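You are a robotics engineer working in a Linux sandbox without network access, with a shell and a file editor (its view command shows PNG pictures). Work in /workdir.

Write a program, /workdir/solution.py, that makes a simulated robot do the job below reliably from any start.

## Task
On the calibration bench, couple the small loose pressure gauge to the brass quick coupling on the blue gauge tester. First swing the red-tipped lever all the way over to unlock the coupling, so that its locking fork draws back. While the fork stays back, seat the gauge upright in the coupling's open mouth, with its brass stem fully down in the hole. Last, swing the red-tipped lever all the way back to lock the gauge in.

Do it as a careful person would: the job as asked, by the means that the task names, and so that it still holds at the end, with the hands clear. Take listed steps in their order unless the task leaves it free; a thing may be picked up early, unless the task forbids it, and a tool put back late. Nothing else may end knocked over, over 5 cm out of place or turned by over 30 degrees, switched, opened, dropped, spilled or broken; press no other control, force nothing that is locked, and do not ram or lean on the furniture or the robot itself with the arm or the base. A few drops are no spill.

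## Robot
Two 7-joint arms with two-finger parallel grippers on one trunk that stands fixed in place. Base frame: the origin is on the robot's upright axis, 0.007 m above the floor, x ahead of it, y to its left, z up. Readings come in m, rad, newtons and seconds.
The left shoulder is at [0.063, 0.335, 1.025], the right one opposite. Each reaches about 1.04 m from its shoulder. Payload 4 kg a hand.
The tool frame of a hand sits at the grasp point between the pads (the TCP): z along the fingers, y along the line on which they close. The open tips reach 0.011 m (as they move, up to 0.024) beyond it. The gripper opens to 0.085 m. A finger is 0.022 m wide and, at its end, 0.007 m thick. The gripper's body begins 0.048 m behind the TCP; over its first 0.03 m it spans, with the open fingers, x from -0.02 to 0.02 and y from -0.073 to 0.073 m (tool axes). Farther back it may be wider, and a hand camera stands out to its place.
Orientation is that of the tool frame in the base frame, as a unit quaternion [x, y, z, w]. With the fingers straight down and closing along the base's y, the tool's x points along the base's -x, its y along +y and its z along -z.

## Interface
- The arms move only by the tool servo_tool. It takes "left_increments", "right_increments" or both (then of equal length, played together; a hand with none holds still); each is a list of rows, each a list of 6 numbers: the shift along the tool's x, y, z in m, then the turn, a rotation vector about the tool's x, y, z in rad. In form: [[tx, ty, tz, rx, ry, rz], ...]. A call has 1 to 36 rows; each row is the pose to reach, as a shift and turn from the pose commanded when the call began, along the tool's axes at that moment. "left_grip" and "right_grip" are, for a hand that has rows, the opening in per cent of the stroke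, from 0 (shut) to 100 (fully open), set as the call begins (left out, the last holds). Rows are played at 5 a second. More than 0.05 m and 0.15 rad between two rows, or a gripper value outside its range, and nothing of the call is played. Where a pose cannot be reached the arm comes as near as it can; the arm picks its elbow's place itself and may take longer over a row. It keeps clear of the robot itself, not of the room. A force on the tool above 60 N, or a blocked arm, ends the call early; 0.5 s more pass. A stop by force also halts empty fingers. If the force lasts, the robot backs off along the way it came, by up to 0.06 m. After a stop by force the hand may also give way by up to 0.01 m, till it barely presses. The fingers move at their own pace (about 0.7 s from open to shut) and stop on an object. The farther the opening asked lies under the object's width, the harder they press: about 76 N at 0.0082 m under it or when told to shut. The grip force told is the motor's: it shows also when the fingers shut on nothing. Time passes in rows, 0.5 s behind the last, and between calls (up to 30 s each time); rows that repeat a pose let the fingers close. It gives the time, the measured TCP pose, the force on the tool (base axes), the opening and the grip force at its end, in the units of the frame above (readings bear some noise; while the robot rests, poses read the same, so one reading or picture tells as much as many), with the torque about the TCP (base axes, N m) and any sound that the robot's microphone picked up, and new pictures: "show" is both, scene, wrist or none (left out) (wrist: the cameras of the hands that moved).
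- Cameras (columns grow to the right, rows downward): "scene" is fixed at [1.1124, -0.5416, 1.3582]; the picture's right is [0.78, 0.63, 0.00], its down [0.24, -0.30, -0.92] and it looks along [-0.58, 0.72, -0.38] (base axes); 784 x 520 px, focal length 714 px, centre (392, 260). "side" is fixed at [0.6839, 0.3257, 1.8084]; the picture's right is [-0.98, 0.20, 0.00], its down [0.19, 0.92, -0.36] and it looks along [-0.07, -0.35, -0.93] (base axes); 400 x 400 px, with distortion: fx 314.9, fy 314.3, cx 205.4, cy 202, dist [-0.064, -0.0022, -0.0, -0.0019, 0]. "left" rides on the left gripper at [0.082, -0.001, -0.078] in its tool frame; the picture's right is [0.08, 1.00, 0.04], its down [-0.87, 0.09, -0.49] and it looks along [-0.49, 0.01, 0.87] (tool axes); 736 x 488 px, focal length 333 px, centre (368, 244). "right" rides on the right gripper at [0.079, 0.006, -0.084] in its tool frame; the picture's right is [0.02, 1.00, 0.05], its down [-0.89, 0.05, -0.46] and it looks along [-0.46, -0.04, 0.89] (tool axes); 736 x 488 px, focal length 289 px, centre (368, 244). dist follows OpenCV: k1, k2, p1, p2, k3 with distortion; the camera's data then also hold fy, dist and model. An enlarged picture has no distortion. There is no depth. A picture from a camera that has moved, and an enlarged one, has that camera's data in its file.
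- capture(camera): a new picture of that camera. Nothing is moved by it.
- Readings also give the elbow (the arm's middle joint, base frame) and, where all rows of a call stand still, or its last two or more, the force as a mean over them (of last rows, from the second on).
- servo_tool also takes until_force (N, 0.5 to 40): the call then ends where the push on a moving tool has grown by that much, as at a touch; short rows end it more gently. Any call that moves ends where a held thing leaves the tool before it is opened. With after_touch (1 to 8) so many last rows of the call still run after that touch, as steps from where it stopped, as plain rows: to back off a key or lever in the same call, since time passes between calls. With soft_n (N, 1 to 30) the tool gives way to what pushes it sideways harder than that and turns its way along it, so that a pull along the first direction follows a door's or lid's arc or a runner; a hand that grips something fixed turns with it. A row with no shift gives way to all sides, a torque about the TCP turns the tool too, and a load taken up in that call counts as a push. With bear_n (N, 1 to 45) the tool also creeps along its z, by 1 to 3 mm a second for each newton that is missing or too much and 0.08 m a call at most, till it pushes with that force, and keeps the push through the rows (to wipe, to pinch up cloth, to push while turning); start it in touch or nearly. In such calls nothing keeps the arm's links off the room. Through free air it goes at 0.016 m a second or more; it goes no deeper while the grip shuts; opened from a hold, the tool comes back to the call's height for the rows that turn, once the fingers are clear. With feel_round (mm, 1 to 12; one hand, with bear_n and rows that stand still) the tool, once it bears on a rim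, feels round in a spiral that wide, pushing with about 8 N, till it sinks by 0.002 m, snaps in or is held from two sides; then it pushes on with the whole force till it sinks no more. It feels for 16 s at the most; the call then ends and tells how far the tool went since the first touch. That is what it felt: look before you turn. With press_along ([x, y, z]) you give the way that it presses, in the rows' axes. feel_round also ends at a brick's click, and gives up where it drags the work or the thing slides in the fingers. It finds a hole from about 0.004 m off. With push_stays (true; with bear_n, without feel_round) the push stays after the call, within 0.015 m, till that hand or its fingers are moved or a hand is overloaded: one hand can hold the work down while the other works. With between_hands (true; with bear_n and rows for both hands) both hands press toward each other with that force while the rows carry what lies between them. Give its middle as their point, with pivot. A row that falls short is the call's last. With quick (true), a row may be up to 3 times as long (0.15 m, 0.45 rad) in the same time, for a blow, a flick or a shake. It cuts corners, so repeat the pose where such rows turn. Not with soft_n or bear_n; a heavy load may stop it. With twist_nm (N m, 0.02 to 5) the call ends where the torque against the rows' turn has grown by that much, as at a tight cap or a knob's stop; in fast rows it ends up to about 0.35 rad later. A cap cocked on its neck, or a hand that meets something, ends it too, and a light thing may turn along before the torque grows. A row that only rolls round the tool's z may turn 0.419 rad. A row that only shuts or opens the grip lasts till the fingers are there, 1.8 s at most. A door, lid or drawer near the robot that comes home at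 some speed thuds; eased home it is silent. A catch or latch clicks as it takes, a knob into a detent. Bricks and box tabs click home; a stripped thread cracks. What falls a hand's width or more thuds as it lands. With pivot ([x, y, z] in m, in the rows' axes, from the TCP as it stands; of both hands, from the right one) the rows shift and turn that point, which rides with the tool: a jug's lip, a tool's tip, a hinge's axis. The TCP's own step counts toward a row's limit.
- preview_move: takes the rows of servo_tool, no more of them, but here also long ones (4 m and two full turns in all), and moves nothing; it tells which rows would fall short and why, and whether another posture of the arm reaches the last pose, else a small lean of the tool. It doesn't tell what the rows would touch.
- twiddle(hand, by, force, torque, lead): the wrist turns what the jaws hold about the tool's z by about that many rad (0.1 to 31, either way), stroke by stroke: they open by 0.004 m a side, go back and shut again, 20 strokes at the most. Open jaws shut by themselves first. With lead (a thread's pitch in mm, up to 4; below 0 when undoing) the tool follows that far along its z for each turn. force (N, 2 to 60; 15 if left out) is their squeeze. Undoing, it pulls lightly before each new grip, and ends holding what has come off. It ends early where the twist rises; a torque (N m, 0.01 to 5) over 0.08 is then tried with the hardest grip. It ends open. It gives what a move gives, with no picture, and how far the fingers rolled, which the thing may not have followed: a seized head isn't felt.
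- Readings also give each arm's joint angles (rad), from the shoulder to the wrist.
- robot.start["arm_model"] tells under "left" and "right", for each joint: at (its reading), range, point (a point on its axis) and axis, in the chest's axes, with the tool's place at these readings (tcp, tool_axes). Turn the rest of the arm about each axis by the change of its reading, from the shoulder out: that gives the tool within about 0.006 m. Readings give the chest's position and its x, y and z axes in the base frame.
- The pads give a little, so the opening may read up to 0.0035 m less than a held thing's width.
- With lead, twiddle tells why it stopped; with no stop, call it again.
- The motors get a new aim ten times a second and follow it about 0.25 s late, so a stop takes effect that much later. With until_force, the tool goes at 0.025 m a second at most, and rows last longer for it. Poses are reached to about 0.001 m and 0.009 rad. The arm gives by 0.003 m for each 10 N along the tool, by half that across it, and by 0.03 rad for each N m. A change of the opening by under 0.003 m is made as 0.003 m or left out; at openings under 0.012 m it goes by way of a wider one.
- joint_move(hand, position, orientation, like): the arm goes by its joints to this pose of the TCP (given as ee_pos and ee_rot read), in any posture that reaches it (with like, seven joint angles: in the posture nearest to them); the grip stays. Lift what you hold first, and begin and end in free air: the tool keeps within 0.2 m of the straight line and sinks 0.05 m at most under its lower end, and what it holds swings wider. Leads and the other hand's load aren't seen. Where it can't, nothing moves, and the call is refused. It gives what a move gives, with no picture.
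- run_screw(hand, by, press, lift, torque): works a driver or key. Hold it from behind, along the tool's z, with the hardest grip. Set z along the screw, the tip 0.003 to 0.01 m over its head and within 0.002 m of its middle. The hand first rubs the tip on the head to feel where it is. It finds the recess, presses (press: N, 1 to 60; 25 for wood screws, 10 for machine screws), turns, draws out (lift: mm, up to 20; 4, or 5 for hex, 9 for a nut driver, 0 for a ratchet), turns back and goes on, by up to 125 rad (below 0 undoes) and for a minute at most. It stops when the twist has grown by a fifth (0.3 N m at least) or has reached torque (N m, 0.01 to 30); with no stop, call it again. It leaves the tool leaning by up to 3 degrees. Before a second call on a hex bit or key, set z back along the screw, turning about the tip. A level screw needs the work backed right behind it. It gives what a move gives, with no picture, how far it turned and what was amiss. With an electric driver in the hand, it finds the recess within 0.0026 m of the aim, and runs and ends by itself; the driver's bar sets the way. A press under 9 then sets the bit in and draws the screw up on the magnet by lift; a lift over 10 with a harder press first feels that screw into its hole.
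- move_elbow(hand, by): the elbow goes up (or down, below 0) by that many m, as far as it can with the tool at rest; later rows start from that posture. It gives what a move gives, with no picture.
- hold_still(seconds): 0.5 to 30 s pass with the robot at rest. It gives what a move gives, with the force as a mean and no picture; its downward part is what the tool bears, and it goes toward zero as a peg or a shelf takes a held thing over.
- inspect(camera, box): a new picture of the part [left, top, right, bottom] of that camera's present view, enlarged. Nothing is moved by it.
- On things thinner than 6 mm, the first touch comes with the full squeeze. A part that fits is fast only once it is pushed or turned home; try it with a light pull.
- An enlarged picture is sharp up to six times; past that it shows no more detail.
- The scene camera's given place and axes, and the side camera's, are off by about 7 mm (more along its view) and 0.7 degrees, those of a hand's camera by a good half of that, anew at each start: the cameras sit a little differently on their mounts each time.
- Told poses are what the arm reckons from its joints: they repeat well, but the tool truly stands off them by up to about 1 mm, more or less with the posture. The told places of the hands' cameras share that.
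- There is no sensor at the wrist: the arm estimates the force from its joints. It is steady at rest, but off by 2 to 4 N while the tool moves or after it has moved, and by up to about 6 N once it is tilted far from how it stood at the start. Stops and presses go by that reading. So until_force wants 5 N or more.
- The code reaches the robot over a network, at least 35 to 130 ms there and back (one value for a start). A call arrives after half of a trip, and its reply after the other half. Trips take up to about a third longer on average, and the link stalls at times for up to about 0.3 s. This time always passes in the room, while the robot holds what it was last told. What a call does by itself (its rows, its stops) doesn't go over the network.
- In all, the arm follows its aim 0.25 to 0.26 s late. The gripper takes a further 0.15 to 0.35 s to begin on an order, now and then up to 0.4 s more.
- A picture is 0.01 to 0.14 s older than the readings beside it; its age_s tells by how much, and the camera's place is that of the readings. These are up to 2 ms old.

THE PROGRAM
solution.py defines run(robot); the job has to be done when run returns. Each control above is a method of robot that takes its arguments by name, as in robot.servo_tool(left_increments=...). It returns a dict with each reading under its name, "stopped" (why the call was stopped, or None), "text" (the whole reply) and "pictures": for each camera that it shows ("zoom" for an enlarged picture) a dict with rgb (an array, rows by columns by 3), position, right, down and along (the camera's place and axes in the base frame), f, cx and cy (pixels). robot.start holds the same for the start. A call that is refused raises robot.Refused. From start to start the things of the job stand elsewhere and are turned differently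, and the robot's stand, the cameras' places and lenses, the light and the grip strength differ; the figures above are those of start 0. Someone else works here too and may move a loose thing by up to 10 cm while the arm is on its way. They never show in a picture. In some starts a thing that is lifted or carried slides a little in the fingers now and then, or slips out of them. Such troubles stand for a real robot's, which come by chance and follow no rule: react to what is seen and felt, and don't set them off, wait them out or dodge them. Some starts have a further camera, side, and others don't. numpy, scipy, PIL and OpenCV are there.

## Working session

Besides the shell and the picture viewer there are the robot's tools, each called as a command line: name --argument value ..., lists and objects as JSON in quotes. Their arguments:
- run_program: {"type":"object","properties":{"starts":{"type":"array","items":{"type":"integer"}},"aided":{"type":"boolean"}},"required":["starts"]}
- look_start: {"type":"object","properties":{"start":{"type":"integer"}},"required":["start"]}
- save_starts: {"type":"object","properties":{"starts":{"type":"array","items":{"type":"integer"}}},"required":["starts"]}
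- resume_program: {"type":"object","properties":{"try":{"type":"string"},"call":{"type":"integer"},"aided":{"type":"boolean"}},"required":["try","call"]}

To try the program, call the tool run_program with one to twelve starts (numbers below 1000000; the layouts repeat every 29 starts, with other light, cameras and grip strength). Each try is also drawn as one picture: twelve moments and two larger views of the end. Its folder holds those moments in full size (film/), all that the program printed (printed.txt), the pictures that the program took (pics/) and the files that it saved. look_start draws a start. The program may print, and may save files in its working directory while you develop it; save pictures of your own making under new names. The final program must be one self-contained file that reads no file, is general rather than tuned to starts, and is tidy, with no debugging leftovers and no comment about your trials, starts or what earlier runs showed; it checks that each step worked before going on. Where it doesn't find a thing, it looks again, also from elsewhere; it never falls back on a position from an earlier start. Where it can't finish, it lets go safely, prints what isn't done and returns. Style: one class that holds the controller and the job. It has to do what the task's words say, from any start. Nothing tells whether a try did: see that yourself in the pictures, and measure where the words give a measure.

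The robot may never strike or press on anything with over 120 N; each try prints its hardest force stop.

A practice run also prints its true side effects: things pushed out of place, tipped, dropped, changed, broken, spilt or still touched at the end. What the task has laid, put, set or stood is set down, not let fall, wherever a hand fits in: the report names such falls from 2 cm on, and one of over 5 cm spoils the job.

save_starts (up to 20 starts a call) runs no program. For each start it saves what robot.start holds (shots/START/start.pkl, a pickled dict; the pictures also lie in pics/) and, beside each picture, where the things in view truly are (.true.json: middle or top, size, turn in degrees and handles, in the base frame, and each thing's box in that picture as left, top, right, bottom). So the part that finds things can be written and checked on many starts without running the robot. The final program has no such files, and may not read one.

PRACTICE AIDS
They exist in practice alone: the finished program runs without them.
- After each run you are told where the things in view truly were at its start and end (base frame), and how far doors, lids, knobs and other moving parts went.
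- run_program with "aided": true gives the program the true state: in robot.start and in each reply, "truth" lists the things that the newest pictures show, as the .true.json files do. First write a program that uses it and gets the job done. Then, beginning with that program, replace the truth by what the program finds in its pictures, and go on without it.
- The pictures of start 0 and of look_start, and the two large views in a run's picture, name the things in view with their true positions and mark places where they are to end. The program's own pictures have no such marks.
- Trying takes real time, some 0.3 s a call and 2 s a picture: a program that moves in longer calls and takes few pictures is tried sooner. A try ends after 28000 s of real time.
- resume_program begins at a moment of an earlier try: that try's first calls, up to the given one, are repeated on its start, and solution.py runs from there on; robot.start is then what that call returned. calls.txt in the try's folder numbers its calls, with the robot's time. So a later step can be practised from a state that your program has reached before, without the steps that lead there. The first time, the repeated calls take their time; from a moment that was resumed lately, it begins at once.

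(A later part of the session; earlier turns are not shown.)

```bash
cd /workdir && sed -n 285,395p src/50_job.py
```

```text
    def least_pick_costs(self, places, rests):
        """For gauges that rest in turn as `rests` do, the least cost of a grip from there into the coupling."""
        grips = np.array([grip.tool for grip in self.gauge_grips])
        costs = np.full(len(places), np.inf)
        for hand in HANDS:
            seating = arm_strain(self.shoulder[hand], self.seats()[:, None] @ grips).min(0)
            seating += [grip.cost if grip.tool[2, 2] < 0.05 else np.inf for grip in self.gauge_grips]
            for first, rest in enumerate(rests):
                balls = [move_balls(rest @ grip.tool, hand_balls(grip.opening)) for grip in self.gauge_grips]
                cost = seating + tightness(np.array([(each[:, 2] - each[:, 3]).min() for each in balls]))
                best, these = np.argsort(cost)[:40], slice(first, None, len(rests))
                cost = arm_strain(self.shoulder[hand], places[these, None] @ grips[best]) + cost[best]
                costs[these] = np.minimum(costs[these], cost.min(1))
        return np.minimum(costs, 30)

    # ------------------------------------------------------------ looking

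    def picture(self, hand, target=None, span=0.0):
        """A view from a hand's camera; with a target, enlarged to be `span` m high there."""
        if target is None:
            picture = self.robot.capture(camera=hand)["pictures"][hand]
        else:
            lens = self.lens[hand]
            size = np.array(lens["rgb"].shape[1::-1])
            local = apply(inverse(self.tool(hand) @ self.mount[hand] @ self.correction[hand]), target)
            half = size / 2 * np.clip(span * lens["f"] / local[2] / size[1], 1 / 6, 0.95)
            middle = np.clip(local[:2] / local[2] * lens["f"] + (lens["cx"], lens["cy"]), half, size - half)
            corners = [int(edge) for edge in (*middle - half, *middle + half)]
            picture = self.robot.inspect(camera=hand, box=corners)["pictures"]["zoom"]
        note_picture(self, hand, picture)  #DBG
        return make_view(picture, self.correction[hand], np.vstack([self.hand_in_room(h) for h in HANDS]))

    def calibrate(self, hand):
        """Find how the hand's camera sits on its bracket, from where it sees the fingers."""
        for outward in (0, 15, 30):
            if outward:
                self.swing_arm(hand, SIDE[hand] * outward * DEG)
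            tool = self.tool(hand)
            views = [self.picture(hand, apply(tool, (0.005, 0.05 * side, -0.02)), 0.058) for side in (1, -1)]
            for view in views:
                view.free_depth[:] = 9
            correction, share = camera_correction(views, tool)
            note("calib", hand, share, correction[:3, 3] * 1000, rotvec_of(correction) / DEG)  #DBG
            if share > 0.55:
                self.correction[hand] = correction
                return
        raise RuntimeError(f"the {hand} camera does not see its fingers")

    def find_tester(self):
        for azimuth in (None, 40, -40, 15):
            for hand in HANDS[::int(np.sign(azimuth))] if azimuth else ():
                self.swing_arm(hand, azimuth * DEG)
            tester, share = search_tester([self.picture(hand) for hand in HANDS])
            note_tester("tester", tester, share)  #DBG
            if share > 0.3:
                self.tester = tester
                return
        raise RuntimeError("the tester is not in sight")

    def find_gauge(self):
        """Search the bench for the gauge, first where it last was, and map what else stands there."""
        bench = self.tester[2, 3]
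        middles = list(apply(self.tester, [(-0.09, -0.18, 0), (-0.08, -0.34, 0), (-0.08, 0, 0), (0.08, -0.15, 0),
                                           (-0.1, 0.2, 0)]))
        if self.last_seen is not None:
            middles.insert(0, np.array([*self.last_seen[:2], bench]))
        for middle in middles:
            hand = self.nearest_hand(middle)
            self.make_room_for(hand)
            views = [self.picture(hand) for _ in self.vantages(hand, [middle + Z * 0.05], 5, 58, 0.4, 14, 0)]
            points = clutter_points(views, bench)
            for case in self.likely_cases(views, middle):
                self.gauge = upright(case)
                self.map_clutter(points, middle)
                self.gauge = self.inspect_gauge(hand, case)
                self.map_clutter(points, middle)
                if self.gauge is not None:
                    self.last_seen = self.gauge[:3, 3]
                    return
        raise RuntimeError("the gauge is not in sight")

    def likely_cases(self, views, middle):
        """Frames where the views may show the gauge's case: first resting on the bench, then anyhow."""
        solids = self.tester_solids()
        places = middle + grid_of(np.arange(-0.27, 0.27, 0.006), np.arange(-0.33, 0.33, 0.006), 0)
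        for centres, normals in (resting_cases(places), cases_by_brass(views, middle[2], solids)):
            free = (distance_to(solids, centres) > 0.005) & (centres[:, 2] > middle[2] + 0.005)
            case, share = best_of([fit_case(views, case, solids, (0.003, 0.002, 0.0012))
                                   for case in likeliest_cases(views, centres[free], normals[free])])
            note_gauge("rough", self, case, share)  #DBG
            if share > 0.2:
                yield case

    def inspect_gauge(self, hand, case):
        """Look closely at what seems to be the gauge's case; returns the gauge's frame if it is."""
        targets = case[:3, 3] + grid_of((-0.015, 0.015), (-0.015, 0.015), (0.002, 0.02))
        solids, views = self.tester_solids(), []
        for _ in self.vantages(hand, targets, 4, 45, 0.25, 50):
            views.append(self.picture(hand, case[:3, 3], 0.17))
            if len(views) > 1:
                case, _ = fit_case(views, case, solids)
                agreeing = aligned(views, visible_edges(CASE, 0.003, solids), case)
                case, share = fit_case(agreeing, case, solids, (0.001, 0.0005))
                gauge, stem = fit_stem(agreeing, case, solids)
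                note_gauge("fine", self, gauge, share, stem=stem)  #DBG
                if share < 0.18:
                    break
                standing = abs(case[2, 3] - self.tester[2, 3] - STEM_END) < 0.007 and abs(case[2, 1]) < 0.1
                if standing and (stem > 0.2 or share > 0.3):
                    return upright(case)
```

```bash
cd /workdir && cat src/20_vision.py src/30_finders.py; cat tools/n.sh tools/ed.py tools/lib2.py
```

```text
# ---------------------------------------------------------------- pictures

# Ways in which a fit may move a model: rows of a shift and a turn, in base axes.
ANY_WAY = np.eye(6)
FIXED, SHIFT, UPRIGHT = ANY_WAY[:0], ANY_WAY[:3], ANY_WAY[[0, 1, 2, 5]]


def balanced(rgb):
    """The picture without its colour cast."""
    pixels = rgb[::4, ::4].reshape(-1, 3) + 1.0
    gain = np.ones(3)
    for limit in (0.4, 0.2):
        even = pixels * gain
        grey = pixels[(even.min(1) > (1 - limit) * even.max(1)) & (pixels.max(1) < 245)]
        if len(grey) > 200:
            gain = 1 / np.median(grey / grey.mean(1, keepdims=True), axis=0)
    return np.minimum(rgb * gain, 255 * gain.min()).astype(np.float32)


def make_view(picture, correction, robot_balls=()):
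    """A picture with its camera's corrected pose, its gradients, colours and what the robot hides."""
    rgb = balanced(picture["rgb"])
    smooth = cv2.GaussianBlur(rgb, (0, 0), 0.8)
    hue, saturation, value = cv2.split(cv2.cvtColor(smooth / 255, cv2.COLOR_RGB2HSV))
    saturation[value < 0.15] = 0
    frame = camera_pose(picture) @ correction
    view = SimpleNamespace(
        rgb=rgb, smooth=smooth, slopes=[cv2.Sobel(smooth, cv2.CV_32F, dx, 1 - dx) / 8 for dx in (1, 0)],
        brass=(hue > 27) & (hue < 62) & (saturation > 0.32),
        blue=(hue > 195) & (hue < 240) & (saturation > 0.22),
        red=((hue > 340) | (hue < 14)) & (saturation > 0.32),
        frame=frame, eye=frame[:3, 3], f=picture["f"], size=np.array(rgb.shape[1::-1]),
        centre=np.array([picture["cx"], picture["cy"]]) - 0.5,
        free_depth=np.full(rgb.shape[:2], 9, np.float32))
    for ball in sorted(robot_balls, key=lambda ball: -depth_in(view, ball[:3])):
        depth = depth_in(view, ball[:3])
        if depth > 1.5 * ball[3]:
            cv2.circle(view.free_depth, np.rint(project(view, ball[:3])).astype(int),
                       round(view.f * ball[3] / depth), float(depth), -1)
    return view


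def camera_pose(picture):
    axes = np.column_stack([picture["right"], picture["down"], picture["along"]])
    return pose(picture["position"], Rotation.from_matrix(axes).as_matrix())


def project(view, points):
    local = (points - view.eye) @ view.frame[:3, :3]
    return view.centre + view.f * local[..., :2] / np.maximum(local[..., 2:], 1e-3)


def depth_in(view, points):
    return (points - view.eye) @ view.frame[:3, 2]


def ray_through(view, pixels):
    flat = (np.asarray(pixels) - view.centre) / view.f
    return unit(np.concatenate([flat, np.ones_like(flat[..., :1])], -1) @ view.frame[:3, :3].T)


def in_frame(view, pixels, border=2):
    return ((pixels >= border) & (pixels <= view.size - 1 - border)).all(-1)


def sight_of(view, points):
    """Where points lie in a view, as an index into its arrays, and which of them it shows."""
    pixels = project(view, points)
    column, row = np.moveaxis(np.clip(pixels + 0.5, 0, view.size - 1).astype(int), -1, 0)
    return (row, column), in_frame(view, pixels) & (depth_in(view, points) < view.free_depth[row, column])


def colour_share(views, colour, points):
    """For each group of points (the last axis but one), the share that is seen in this colour."""
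    hits, count = 0, 1
    for view in views:
        where, shown = sight_of(view, points)
        hits, count = hits + (getattr(view, colour)[where] & shown).sum(-1), count + shown.sum(-1)
    return hits / count


def brass_rays(view, height, least, most):
    """Rays through the brass spots that would be `least` to `most` m wide at this height."""
    mask = cv2.morphologyEx(view.brass.astype(np.uint8), cv2.MORPH_CLOSE, np.ones((3, 3)))
    _, _, stats, centres = cv2.connectedComponentsWithStats(mask)
    rays = ray_through(view, centres[1:])
    width = np.sqrt(stats[1:, 4]) * depth_in(view, at_height(view, rays, height)) / view.f
    return rays[(width > least) & (width < most)]


def at_height(view, rays, height):
    return view.eye + rays * (height - view.eye[2]) / np.minimum(rays[..., 2:], -1e-3)


def edges_near(view, edges, reach):
    """For each model edge point, the picture's edges that run the same way within `reach` m."""
    pixels = project(view, edges[:, :3])
    along = project(view, edges[:, :3] + edges[:, 3:] * 1e-4) - pixels
    scale = view.f / np.maximum(depth_in(view, edges[:, :3]), 1e-3)
    keep = sight_of(view, edges[:, :3])[1] & (np.linalg.norm(along, axis=1) > 0.25e-4 * scale)
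    if not keep.any():
        return None
    points, pixels, along, scale = edges[keep, :3], pixels[keep], unit(along[keep]), scale[keep]
    across = along[:, ::-1] * [1, -1]
    half = int(np.clip(reach * np.median(scale), 4, 90))
    where = (pixels[:, None] + np.arange(-half, half + 1)[:, None] * across[:, None]).astype(np.float32)
    du, dv = (cv2.remap(slope, where, None, cv2.INTER_LINEAR) for slope in view.slopes)
    step = np.linalg.norm(du * across[:, :1, None] + dv * across[:, 1:, None], axis=2)
    aligned = step ** 2 / ((du ** 2 + dv ** 2).sum(2) + 1e-6)
    before, at, after = step[:, :-2], step[:, 1:-1], step[:, 2:]
    strength = (at >= before) * (at > after) * at ** 2 / (at ** 2 + 60) * aligned[:, 1:-1] ** 6
    offset = np.arange(1 - half, half) + (before - after) / np.minimum(2 * (before + after - 2 * at), -1e-6)
    best = np.argsort(-strength, axis=1)[:, :7]
    return SimpleNamespace(view=view, points=points, pixels=pixels, across=across, scale=scale,
                           offset=np.take_along_axis(offset, best, 1),
                           strength=np.take_along_axis(strength, best, 1))


def fit_pose(views, edges_of, frame, free, blurs):
    """Pull a model's edges onto the edges in the pictures, from a wide blur down to a fine one.

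    Returns the pose, moved only in the `free` ways, and the share of the model's edges that the pictures bear out.
    """
    share = 0.0
    for blur in blurs:
        matches = [edges_near(view, edges_of(frame, view), 3 * blur) for view in views]
        matches = [match for match in matches if match]
        if not matches:
            return frame, 0.0
        first = inverse(frame)
        for _ in range(8 if len(free) else 1):
            normal, pull, support = np.eye(len(free)) * 2 / blur ** 2, np.zeros(len(free)), []
            for m in matches:
                points = apply(frame @ first, m.points)
                pixels = project(m.view, points)
                slope = np.column_stack([((project(m.view, points + axis * 1e-5) - pixels)
                                          * m.across).sum(1) * 1e5 for axis in (X, Y, Z)])
                slope = np.hstack([slope, np.cross(points - frame[:3, 3], slope) * 20]) @ free.T
                miss = m.offset - ((pixels - m.pixels) * m.across).sum(1, keepdims=True)
                width = np.maximum(blur * m.scale, 0.7)
                vote = m.strength * np.exp(-0.5 * (miss / width[:, None]) ** 2)
                weight = vote / (vote.sum(1, keepdims=True) + 0.3) / width[:, None] ** 2
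                normal += slope.T @ (slope * weight.sum(1, keepdims=True))
                pull += slope.T @ (weight * miss).sum(1)
                support.append(vote.max(1))
            change = 1.5 * np.linalg.solve(normal, pull) @ free
            frame = pose(frame[:3, 3] + change[:3], turn(change[3:] * 20) @ frame[:3, :3])
        share = np.concatenate([*support, np.zeros(10)]).mean()
    return frame, share


def aligned(views, edges_of, frame):
    """The views, each shifted so that it shows the model exactly where `frame` says."""
    shifted_views = []
    for view in views:
        seen, _ = fit_pose([view], edges_of, frame, SHIFT, (0.0015, 0.0008, 0.0005, 0.0003))
        points = edges_of(frame, view)[:, :3]
        miss = project(view, apply(seen @ inverse(frame), points)) - project(view, points)
        centre = view.centre + miss.sum(0) / max(len(miss), 1)
        shifted_views.append(SimpleNamespace(**{**vars(view), "centre": centre}))
    return shifted_views


def visible_edges(solids, spacing, screens=()):
    """The edges of a model for fit_pose, without those that it hides itself or that `screens` hide."""
    def edges_of(frame, view):
        there = placed(frame, solids)
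        edges = outline(there, view.eye, spacing)
        edges = edges[sight_of(view, edges[:, :3])[1]]
        return edges[in_sight(edges[:, :3], view.eye, [*there, *screens])]
    return edges_of


# ---------------------------------------------------------------- finding the things

def grid_of(*ranges):
    return np.stack(np.meshgrid(*ranges), -1).reshape(-1, len(ranges))


def camera_correction(views, tool):
    """How a hand's camera truly sits, from its views of the open fingers, and how well they fit."""
    pads = pad_edges()

    def edges_of(frame, _):
        return move_edges(frame, pads)

    fits = [fit_pose(views, edges_of, tool @ pose(0.004 * way), SHIFT, (0.003, 0.0015, 0.0008, 0.0004))
            for way in (0 * X, X, -X, Y, -Y, Z, -Z)]
    seen, share = fit_pose(views, edges_of, best_of(fits)[0], ANY_WAY, (0.0004, 0.0002, 0.0001))
    camera = views[0].frame
    return inverse(camera) @ tool @ inverse(seen) @ camera, share


def best_of(fits):
    return max(fits, key=lambda fit: fit[1], default=(None, 0.0))


def search_tester(views):
    """The tester's frame and how well it fits: a brass coupling at its place on a blue body."""
    blue = grid_of(np.linspace(-105, 60, 6), (-38, -10, 20, 50, 160, 190, 240), 57) / 1000
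    other = np.vstack([grid_of(np.linspace(-150, 120, 6), (-95, 300), 5), grid_of((-150, 150), (0, 200), 5),
                       grid_of(np.linspace(-200, 10, 8), 100, 120)]) / 1000
    brass = np.array([(0, 0, 80), (0, 0, 100), (0, 30, 80), (0, 30, 95), (11, 200, 90), (11, 200, 130)]) / 1000
    red = np.array([apply(lever_frame(np.eye(4), angle * DEG), np.outer((0.048, 0.055, 0.062), Z))
                    for angle in range(0, 81, 10)])
    origins = [at_height(view, ray, bench + 0.09) - Z * 0.09 + shift
               for view in views for bench in np.arange(0.72, 0.99, 0.02)
               for ray in brass_rays(view, bench + 0.09, 0.012, 0.09)
               for shift in grid_of((-0.015, 0, 0.015), (-0.025, -0.01, 0.005), 0)]
    origins = np.reshape(origins, (-1, 3))
    around = grid_of((-0.05, 0, 0.05), (-0.05, 0, 0.05), 0.057)
    origins = origins[colour_share(views, "blue", origins[:, None] + around) > 0.2]
    guesses = []
    for yaw in np.arange(-90, 91, 5) * DEG if len(origins) else ():
        def share(colour, points):
            return colour_share(views, colour, origins[:, None] + points @ turn(-Z * yaw))

        score = (share("blue", blue) - share("blue", other) + share("brass", brass)
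                 + 0.5 * np.max([share("red", tip) for tip in red], axis=0))
        guesses.append((pose(origins[score.argmax()], turn(Z * yaw)), score.max()))
    edges_of = visible_edges(FIXED_PARTS + COUPLING, 0.012)
    return best_of([fit_pose(views, edges_of, guess, UPRIGHT, (0.012, 0.008, 0.005, 0.003, 0.002, 0.0015))
                    for guess, score in sorted(guesses, key=lambda guess: -guess[1])[:3] if score > 0.9])


def search_lever(views, tester):
    """The lever's angle and the share of its tip that is seen red there."""
    angles = np.arange(-10, 91) * DEG
    tip = grid_of((-0.005, 0, 0.005), 0, np.linspace(0.043, 0.067, 7))
    redness = colour_share(views, "red", np.array([apply(lever_frame(tester, a), tip) for a in angles]))
    edges_of = visible_edges(LEVER, 0.002)
    near = angles[redness >= 0.8 * redness.max()]
    support = [edge_support(views, edges_of, lever_frame(tester, angle), 0.0007) for angle in near]
    return near[np.argmax(support)], redness.max()


def edge_support(views, edges_of, frame, blur):
    return fit_pose(views, edges_of, frame, FIXED, [blur])[1]


def edge_pixels(view):
    return cv2.Canny(view.smooth.astype(np.uint8), 25, 50, L2gradient=True) > 0


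def clutter_points(views, bench):
    """Points on the edges of what stands on the bench, from the height at which the views agree."""
    heights = bench + np.arange(-0.06, 0.32, 0.004)
    patch = grid_of((-2, 0, 2), (-2, 0, 2))
    clouds = []
    for view in views:
        pixels = np.argwhere(edge_pixels(view) & (view.free_depth > 1))[::2, ::-1]
        pixels = (pixels[in_frame(view, pixels, 3), None] + patch).astype(np.float32)[:30000]
        own, rays = cv2.remap(view.smooth, pixels, None, cv2.INTER_LINEAR), ray_through(view, pixels)
        costs = []
        for height in heights:
            points, misses = at_height(view, rays, height), []
            for other in views:
                if other is not view:
                    miss = own - cv2.remap(other.smooth, project(other, points).astype(np.float32), None,
                                           cv2.INTER_LINEAR, borderValue=(999, 999, 999))
                    misses.append(np.abs(miss).reshape(len(miss), -1).mean(1))
            costs.append(np.sort(misses, axis=0)[:3].mean(0))
        best, costs = np.argmin(costs, axis=0), np.array(costs)
        rival = np.where(np.abs(np.arange(len(heights))[:, None] - best) > 4, costs, np.inf).min(0)
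        sure = (costs.min(0) < 0.7 * rival) & (costs.min(0) < 4 + 0.4 * own.std(1).mean(1))
        clouds.append(at_height(view, rays[:, 4], heights[best, None])[sure & (heights[best] > bench + 0.008)])
    points = np.vstack(clouds)
    witnesses = sum(cKDTree(cloud).query(points)[0] < 0.005 for cloud in clouds)
    return points[witnesses >= 3]


def edge_nearness(view, width):
    """For eight directions, how much nearer than its neighbours each pixel is to an edge of it."""
    du, dv = view.slopes
    across = np.arctan2(2 * (du * dv).sum(2), (du ** 2 - dv ** 2).sum(2)) / 2
    edges, maps = edge_pixels(view), []
    for way in np.arange(8) * np.pi / 8:
        others = ~(edges & (np.abs(np.cos(across - way)) < 0.34))
        near = np.exp(-0.5 * (np.minimum(cv2.distanceTransform(others.astype(np.uint8), cv2.DIST_L2, 3), 999)
                              / width) ** 2)
        maps.append(near - 0.7 * cv2.blur(near, (int(16 * width),) * 2))
    return np.dstack(maps)


def likeliest_cases(views, centres, normals):
    """Of many places and directions for the gauge's case, a few whose rims lie best on edges."""
    score = np.zeros(len(centres))
    angle = np.arange(24) * 150 * DEG + np.arange(24) // 12 * 15 * DEG
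    side = np.repeat([1.0, -1.0], 12)
    for view in views if len(centres) else ():
        nearness = edge_nearness(view, max(1.0, 0.003 * view.f / max(np.median(depth_in(view, centres)), 0.15)))
        for part in np.array_split(np.arange(len(centres)), len(centres) // 4000 + 1):
            normal = normals[part, None]
            across = unit(np.cross(normal, (0.3, 0.5, 0.81)))
            out = across * np.cos(angle)[:, None] + np.cross(normal, across) * np.sin(angle)[:, None]
            face = normal * side[:, None]
            rim = centres[part, None] + out * CASE_RADIUS + face * CASE_DEPTH / 2
            way = project(view, rim + np.cross(normal, out) * 1e-3) - project(view, rim)
            way = np.rint(np.arctan2(way[..., 1], way[..., 0]) * 8 / np.pi).astype(int) % 8
            where, shown = sight_of(view, rim)
            shown &= np.maximum(*(np.einsum("...i,...i", v, view.eye - rim) for v in (out, face))) > 0
            score[part] += (nearness[(*where, way)] * shown).sum(1) / np.maximum(shown.sum(1), 14)
        keep = np.argsort(-score)[:max(len(score) // 4, 20000)]
        centres, normals, score = centres[keep], normals[keep], score[keep]
    cases = []
    while len(centres) and len(cases) < 6:
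        across = unit(np.cross(normals[0], (0.01, 0.02, 1)))
        cases.append(pose(centres[0], np.column_stack([across, normals[0], np.cross(across, normals[0])])))
        apart = (np.linalg.norm(centres - centres[0], axis=1) > 0.02) | (np.abs(normals @ normals[0]) < 0.8)
        centres, normals = centres[apart], normals[apart]
    return cases


def resting_cases(places):
    """Middles and normals of the case where the gauge stands, leans or lies at these places."""
    sideways = [level(yaw) for yaw in np.arange(12) * 15 * DEG]
    rests = [(height, normal) for height in (STEM_END, CASE_RADIUS) for normal in sideways]
    rests.append((CASE_DEPTH / 2, Z))
    return (np.vstack([places + Z * height for height, _ in rests]),
            np.repeat([normal for _, normal in rests], len(places), axis=0))


def cases_by_brass(views, bench, on_tester):
    """Middles and normals of the case all round each small brass thing that three views agree on."""
    stems = np.vstack([at_height(view, brass_rays(view, bench, 0.003, 0.03), height)
                       for view in views for height in bench + np.arange(0, 0.15, 0.004)])
    stems = stems[distance_to(on_tester, stems) > 0.002]
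    stems = stems[colour_share(views, "brass", stems[:, None]) >= 0.5]
    stems = stems[sum(sight_of(view, stems)[1] for view in views) >= 3]
    axes = Rotation.random(5000, random_state=0).as_matrix()
    centres = []
    while len(stems) and len(centres) < 12:
        near = np.linalg.norm(stems - stems[0], axis=1) < 0.02
        centres.append(stems[near].mean(0) + axes[:, :, 2] * np.linspace(0.044, 0.064, len(axes))[:, None])
        stems = stems[~near]
    return np.reshape(centres, (-1, 3)), np.tile(axes[:, :, 1], (len(centres), 1))


def fit_case(views, rough, screens, blurs=(0.003, 0.002, 0.001, 0.0005)):
    """The frame of the gauge's case, whichever way its dial faces, and how well it fits."""
    edges_of = visible_edges(CASE, 0.003, screens)
    fits = [fit_pose(views, edges_of, rough @ pose(axes=turn(Z * flip)), ANY_WAY, blurs) for flip in (0, np.pi)]
    return max(fits, key=lambda fit: fit[1] + dial_evidence(views, fit[0]))


def dial_evidence(views, case):
    """Above zero if the views show marks on the dial's side of this case and none on its back."""
    face = np.array([radius * turn(Y * angle) @ X
                     for radius, angle in grid_of(np.arange(0.008, 0.025, 0.002), np.arange(0, 360, 12) * DEG)])
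    evidence = 0.0
    for view in views:
        facing = unit(apply(inverse(case), view.eye))[1]
        where, shown = sight_of(view, apply(case, face + Y * np.sign(facing) * CASE_DEPTH / 2))
        marked = np.hypot(*(np.linalg.norm(slope[where], axis=1) for slope in view.slopes)) > 6
        if abs(facing) > 0.25 and shown.any():
            evidence += facing * (min(marked[shown].mean(), 0.3) - 0.15)
    return evidence / len(views)


def fit_stem(views, case, screens, free=ANY_WAY):
    """The gauge's frame, found by turning its case till the stem fits, and how well the stem fits."""
    frames = np.array([case @ pose(axes=turn(Y * spin)) for spin in np.arange(0, 360, 1.5) * DEG])
    stem = np.outer((-0.041, -0.046, -0.051, -0.064, -0.066), Z)
    brass = colour_share(views, "brass", np.array([apply(frame, stem) for frame in frames]))
    edges_of = visible_edges(STEM, 0.001, [*screens, *placed(case, CASE)])
    gauge, _ = best_of([(frame, edge_support(views, edges_of, frame, 0.0008) + 0.2 * share)
                        for frame, share in zip(frames, brass) if share > 0.3 * brass.max()])
    if gauge is None:
        return case, 0.0
    gauge, _ = fit_pose(views, visible_edges(CASE + STEM, 0.001, screens), gauge, free, (0.0008, 0.0005, 0.0003))
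    return gauge, edge_support(views, edges_of, gauge, 0.0005)


def upright(frame):
    """The frame with its z axis up and its y axis as nearly kept as can be."""
    return pose(frame[:3, 3], turn(Z * (heading(frame[:3, 1]) - np.pi / 2)))
#!/bin/bash
# brief notes of runs
for d in /workdir/runs/$1*; do echo "== $(basename $d)"; grep -v -E "${2:-  arm|vantage|  feel|calib|STEP}" $d/notes.txt | cut -c1-${3:-190}; done
def sub(f,a,b,n=1):
    p='/workdir/src/'+f; s=open(p).read()
    assert s.count(a)>=1, ('missing',a)
    assert n!=1 or s.count(a)==1, ('multiple',a)
    open(p,'w').write(s.replace(a,b))
def between(f,a,b,new):
    p='/workdir/src/'+f; s=open(p).read(); i=s.index(a); j=s.index(b,i+1) if b else len(s)
    open(p,'w').write(s[:i]+new+s[j:])
G,M,V,F,P,J='10_geometry.py','15_models.py','20_vision.py','30_finders.py','40_planning.py','50_job.py'
import glob,pickle,sys,time,os
sys.path.insert(0,'/workdir/tools')
from showlog import grid
for _f in sorted(glob.glob('/workdir/src/*.py')): exec(compile(open(_f).read(),_f,'exec'))
exec(open('/workdir/dev/dbg.py').read().replace("open('notes.txt', 'w')","sys.stdout"))
np.set_printoptions(precision=4,suppress=True,linewidth=170)
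def load(r):
    L=pickle.load(open(glob.glob(f'/workdir/runs/{r}*/log.pkl')[0] if not os.path.exists(f'/workdir/runs/{r}') else f'/workdir/runs/{r}/log.pkl','rb'))
    for e in L:
        if e['tag']=='pic': e['pic']['rgb']=cv2.imdecode(e['pic']['rgb'],1)
    return L
def pics(L,a=0,b=9999): return [e for e in L if e['tag']=='pic' and a<=e['call']<=b]
def view_of(e): return make_view(e['pic'],e['K'],e['balls'])
def draw(view,pts,col=(255,0,255),im=None,k=1):
    if im is None: im=cv2.resize(np.clip(view.rgb,0,255).astype(np.uint8),None,fx=k,fy=k,interpolation=cv2.INTER_CUBIC)
    uv=project(view,pts[:,:3]); uv=uv[in_frame(view,uv)]
    for u,v in (uv+0.5)*k-0.5: cv2.circle(im,(int(u*16),int(v*16)),14,col,-1,cv2.LINE_AA,4)
    return im
def tg(e):
    g=e['truth']['pressure gauge']; return pose(np.array(g['centre'])+Z*0.017,turn(Z*(g['yaw']+180)*DEG))
def fake_job(L,e):
    d=pickle.load(open('/workdir/shots/0/start.pkl','rb')); j=GaugeJob(SimpleNamespace(start=d,Refused=KeyError))
    j.readings.update(e['readings']); j.tester,j.gauge,j.lever,j.held=e['tester'],e['gauge'],e['lever'],e['held']
    if L[-1]['clutter'] is not None: j.clutter=cKDTree(L[-1]['clutter'])
    return j
```

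```bash
cd /workdir && ls runs; grep -hE "feel|stroke|hold|coupling" runs/013_start0/notes.txt | cut -c1-170
```

```text
003_start0
004_start0
005_start0
006_start116
006_start29
006_start58
006_start87
007_start12
007_start17
007_start22
008_start10
009_start11
010_start0
011_start10
012_start10
013_start0
013_start17
013_start22
66/36 coupling 0.54 [908.7 54.5 842.5] 1.5 err [-0.3 -0.4 -0.5] -0.231 lever 80.0 0.977 true 80.0
66/36 STEP unlocking the coupling
66/36 stroke right 80.0 60.0 cost 8.6 (az 1 tilt 60 roll 0)
103/46 hold 0.018 76.3 [-1.2 4.4 2.9] [-0.2 0.1 0.2]
107/47   feel 60.6 aim 60.0 true 60.3 F [-1.2 4.3 0.3] M [0.6 -0.1 0.3]
108/48   feel 60.6 aim 60.0 true 60.8 F [-0.3 3.9 3.2] M [-1.2 0.1 -0.0]
112/50 stroke right 60.6 40.4 cost 5.3 (az 1 tilt 71 roll 0)
122/56 hold 0.018 76.3 [0.3 2.8 4.6] [0.3 0.3 0.7]
126/57   feel 41.3 aim 40.4 true 41.3 F [-0.5 1.9 3.1] M [-1.0 -0.2 -0.4]
128/58   feel 41.3 aim 40.4 true 42.0 F [-1.2 2.1 2.3] M [-1.0 -0.1 -0.6]
132/60 stroke right 41.3 20.7 cost 3.1 (az 11 tilt 80 roll -10)
142/66 hold 0.0176 75.2 [-1.2 2.1 1.2] [-0.4 -0.2 -0.4]
146/67   feel 21.2 aim 20.7 true 22.4 F [1.3 1.5 -1.2] M [-0.1 -0.1 0.6]
147/68   feel 21.2 aim 20.7 true 22.7 F [2.7 2.7 -2.2] M [-0.2 -0.3 0.5]
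152/70 stroke right 21.2 0 cost 1.7 (az 15 tilt 81 roll -5)
161/76 hold 0.0173 76.3 [-1.6 2.2 0.7] [-0.2 -0.0 -0.2]
165/77   feel 0.549 aim 0 true 2.5 F [-2.6 2.4 4.7] M [-0.9 0.5 -1.1]
166/78   feel -1.4 aim -2.0 true 0.4 F [-3.2 2.5 3.0] M [-0.9 0.3 -1.1]
167/79   feel -1.8 aim -4.0 true -0 F [-10.4 -3.0 2.8] M [0.0 -0.3 0.6]
167/80   feel -2.0 aim -6.0 true -0 F [-16.4 -3.5 3.4] M [-0.3 -0.8 -0.2]
168/81   feel -2.0 aim -6.0 true 1.1 F [-5.0 -0.6 3.0] M [0.3 0.4 0.6]
178/89 coupling 0.495 [909.4 54.5 843.0] 1.5 err [0.4 -0.5 0.0] -0.231 lever 2.0 0.953 true 1.3
213/98 hold 0.0241 76.2 [-1.3 -1.1 3.8] [0.9 0.2 0.8]
228/108 coupling 0.5 [909.7 54.6 842.2] 1.5 err [0.7 -0.4 -0.8] -0.231 lever 2.0 0.953 true 1.3
243/118 coupling 0.413 [910.1 55.7 841.7] 1.5 err [1.1 0.7 -1.3] -0.231 lever 2.0 0.953 true 1.3
243/118 stroke right 2.0 28.0 cost 4.1 (az 16 tilt 62 roll -1)
265/126 hold 0.0173 75.5 [-2.7 2.9 0.6] [-0.2 0.2 -0.3]
269/127   feel 27.1 aim 28.0 true 27.3 F [3.3 3.4 1.8] M [-0.5 0.3 -1.1]
270/128   feel 27.1 aim 28.0 true 27.1 F [4.0 3.6 2.2] M [-0.6 0.3 -1.1]
274/130 stroke right 27.1 53.6 cost 3.5 (az 1 tilt 57 roll 0)
293/137 hold 0.018 76.2 [-0.5 3.8 1.3] [-0.0 0.6 -0.3]
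297/138   feel 53.0 aim 53.6 true 54.0 F [2.7 8.9 -1.5] M [-1.1 0.1 -1.0]
298/139   feel 53.0 aim 53.6 true 54.1 F [3.1 8.4 -0.7] M [-1.1 0.1 -1.0]
302/141 stroke right 53.0 66.5 cost 3.9 (az 4 tilt 63 roll -13)
330/149 hold 0.0176 75.9 [-1.9 -0.2 2.3] [-0.8 -0.1 0.3]
334/150   feel 65.5 aim 66.5 true 66.7 F [3.7 1.5 2.3] M [0.4 0.4 -0.1]
335/151   feel 65.5 aim 66.5 true 66.7 F [2.3 0.5 2.1] M [0.4 0.3 -0.3]
339/153 stroke right 65.5 72.8 cost 4.2 (az 1 tilt 66 roll -15)
359/160 hold 0.0176 75.9 [-1.4 1.2 1.5] [-0.2 0.2 -0.1]
363/161   feel 72.3 aim 72.8 true 73.6 F [2.9 3.0 0.7] M [-0.8 0.5 -0.4]
364/162   feel 72.3 aim 72.8 true 73.7 F [2.8 1.2 1.8] M [0.9 0.3 -0.4]
368/164 stroke right 72.3 80.0 cost 4.2 (az -1 tilt 63 roll -16)
379/170 hold 0.0176 75.7 [-1.7 1.1 2.1] [-0.3 0.3 -0.2]
383/171   feel 78.7 aim 80.0 true 80.0 F [2.9 4.8 -2.6] M [-0.9 0.8 -0.2]
384/172   feel 79.2 aim 82.0 true 80.0 F [4.7 3.2 1.6] M [-1.2 0.5 -0.2]
385/173   feel 79.8 aim 84.0 true 80.0 F [5.8 1.7 1.6] M [0.2 0.8 -0.2]
386/174   feel 79.8 aim 84.0 true 77.4 F [2.8 1.2 4.8] M [-1.2 -0.1 -0.3]
397/182 coupling 0.504 [909.6 54.4 843.0] 1.5 err [0.6 -0.6 -0.0] -0.231 lever 77.0 0.977 true 77.5
```

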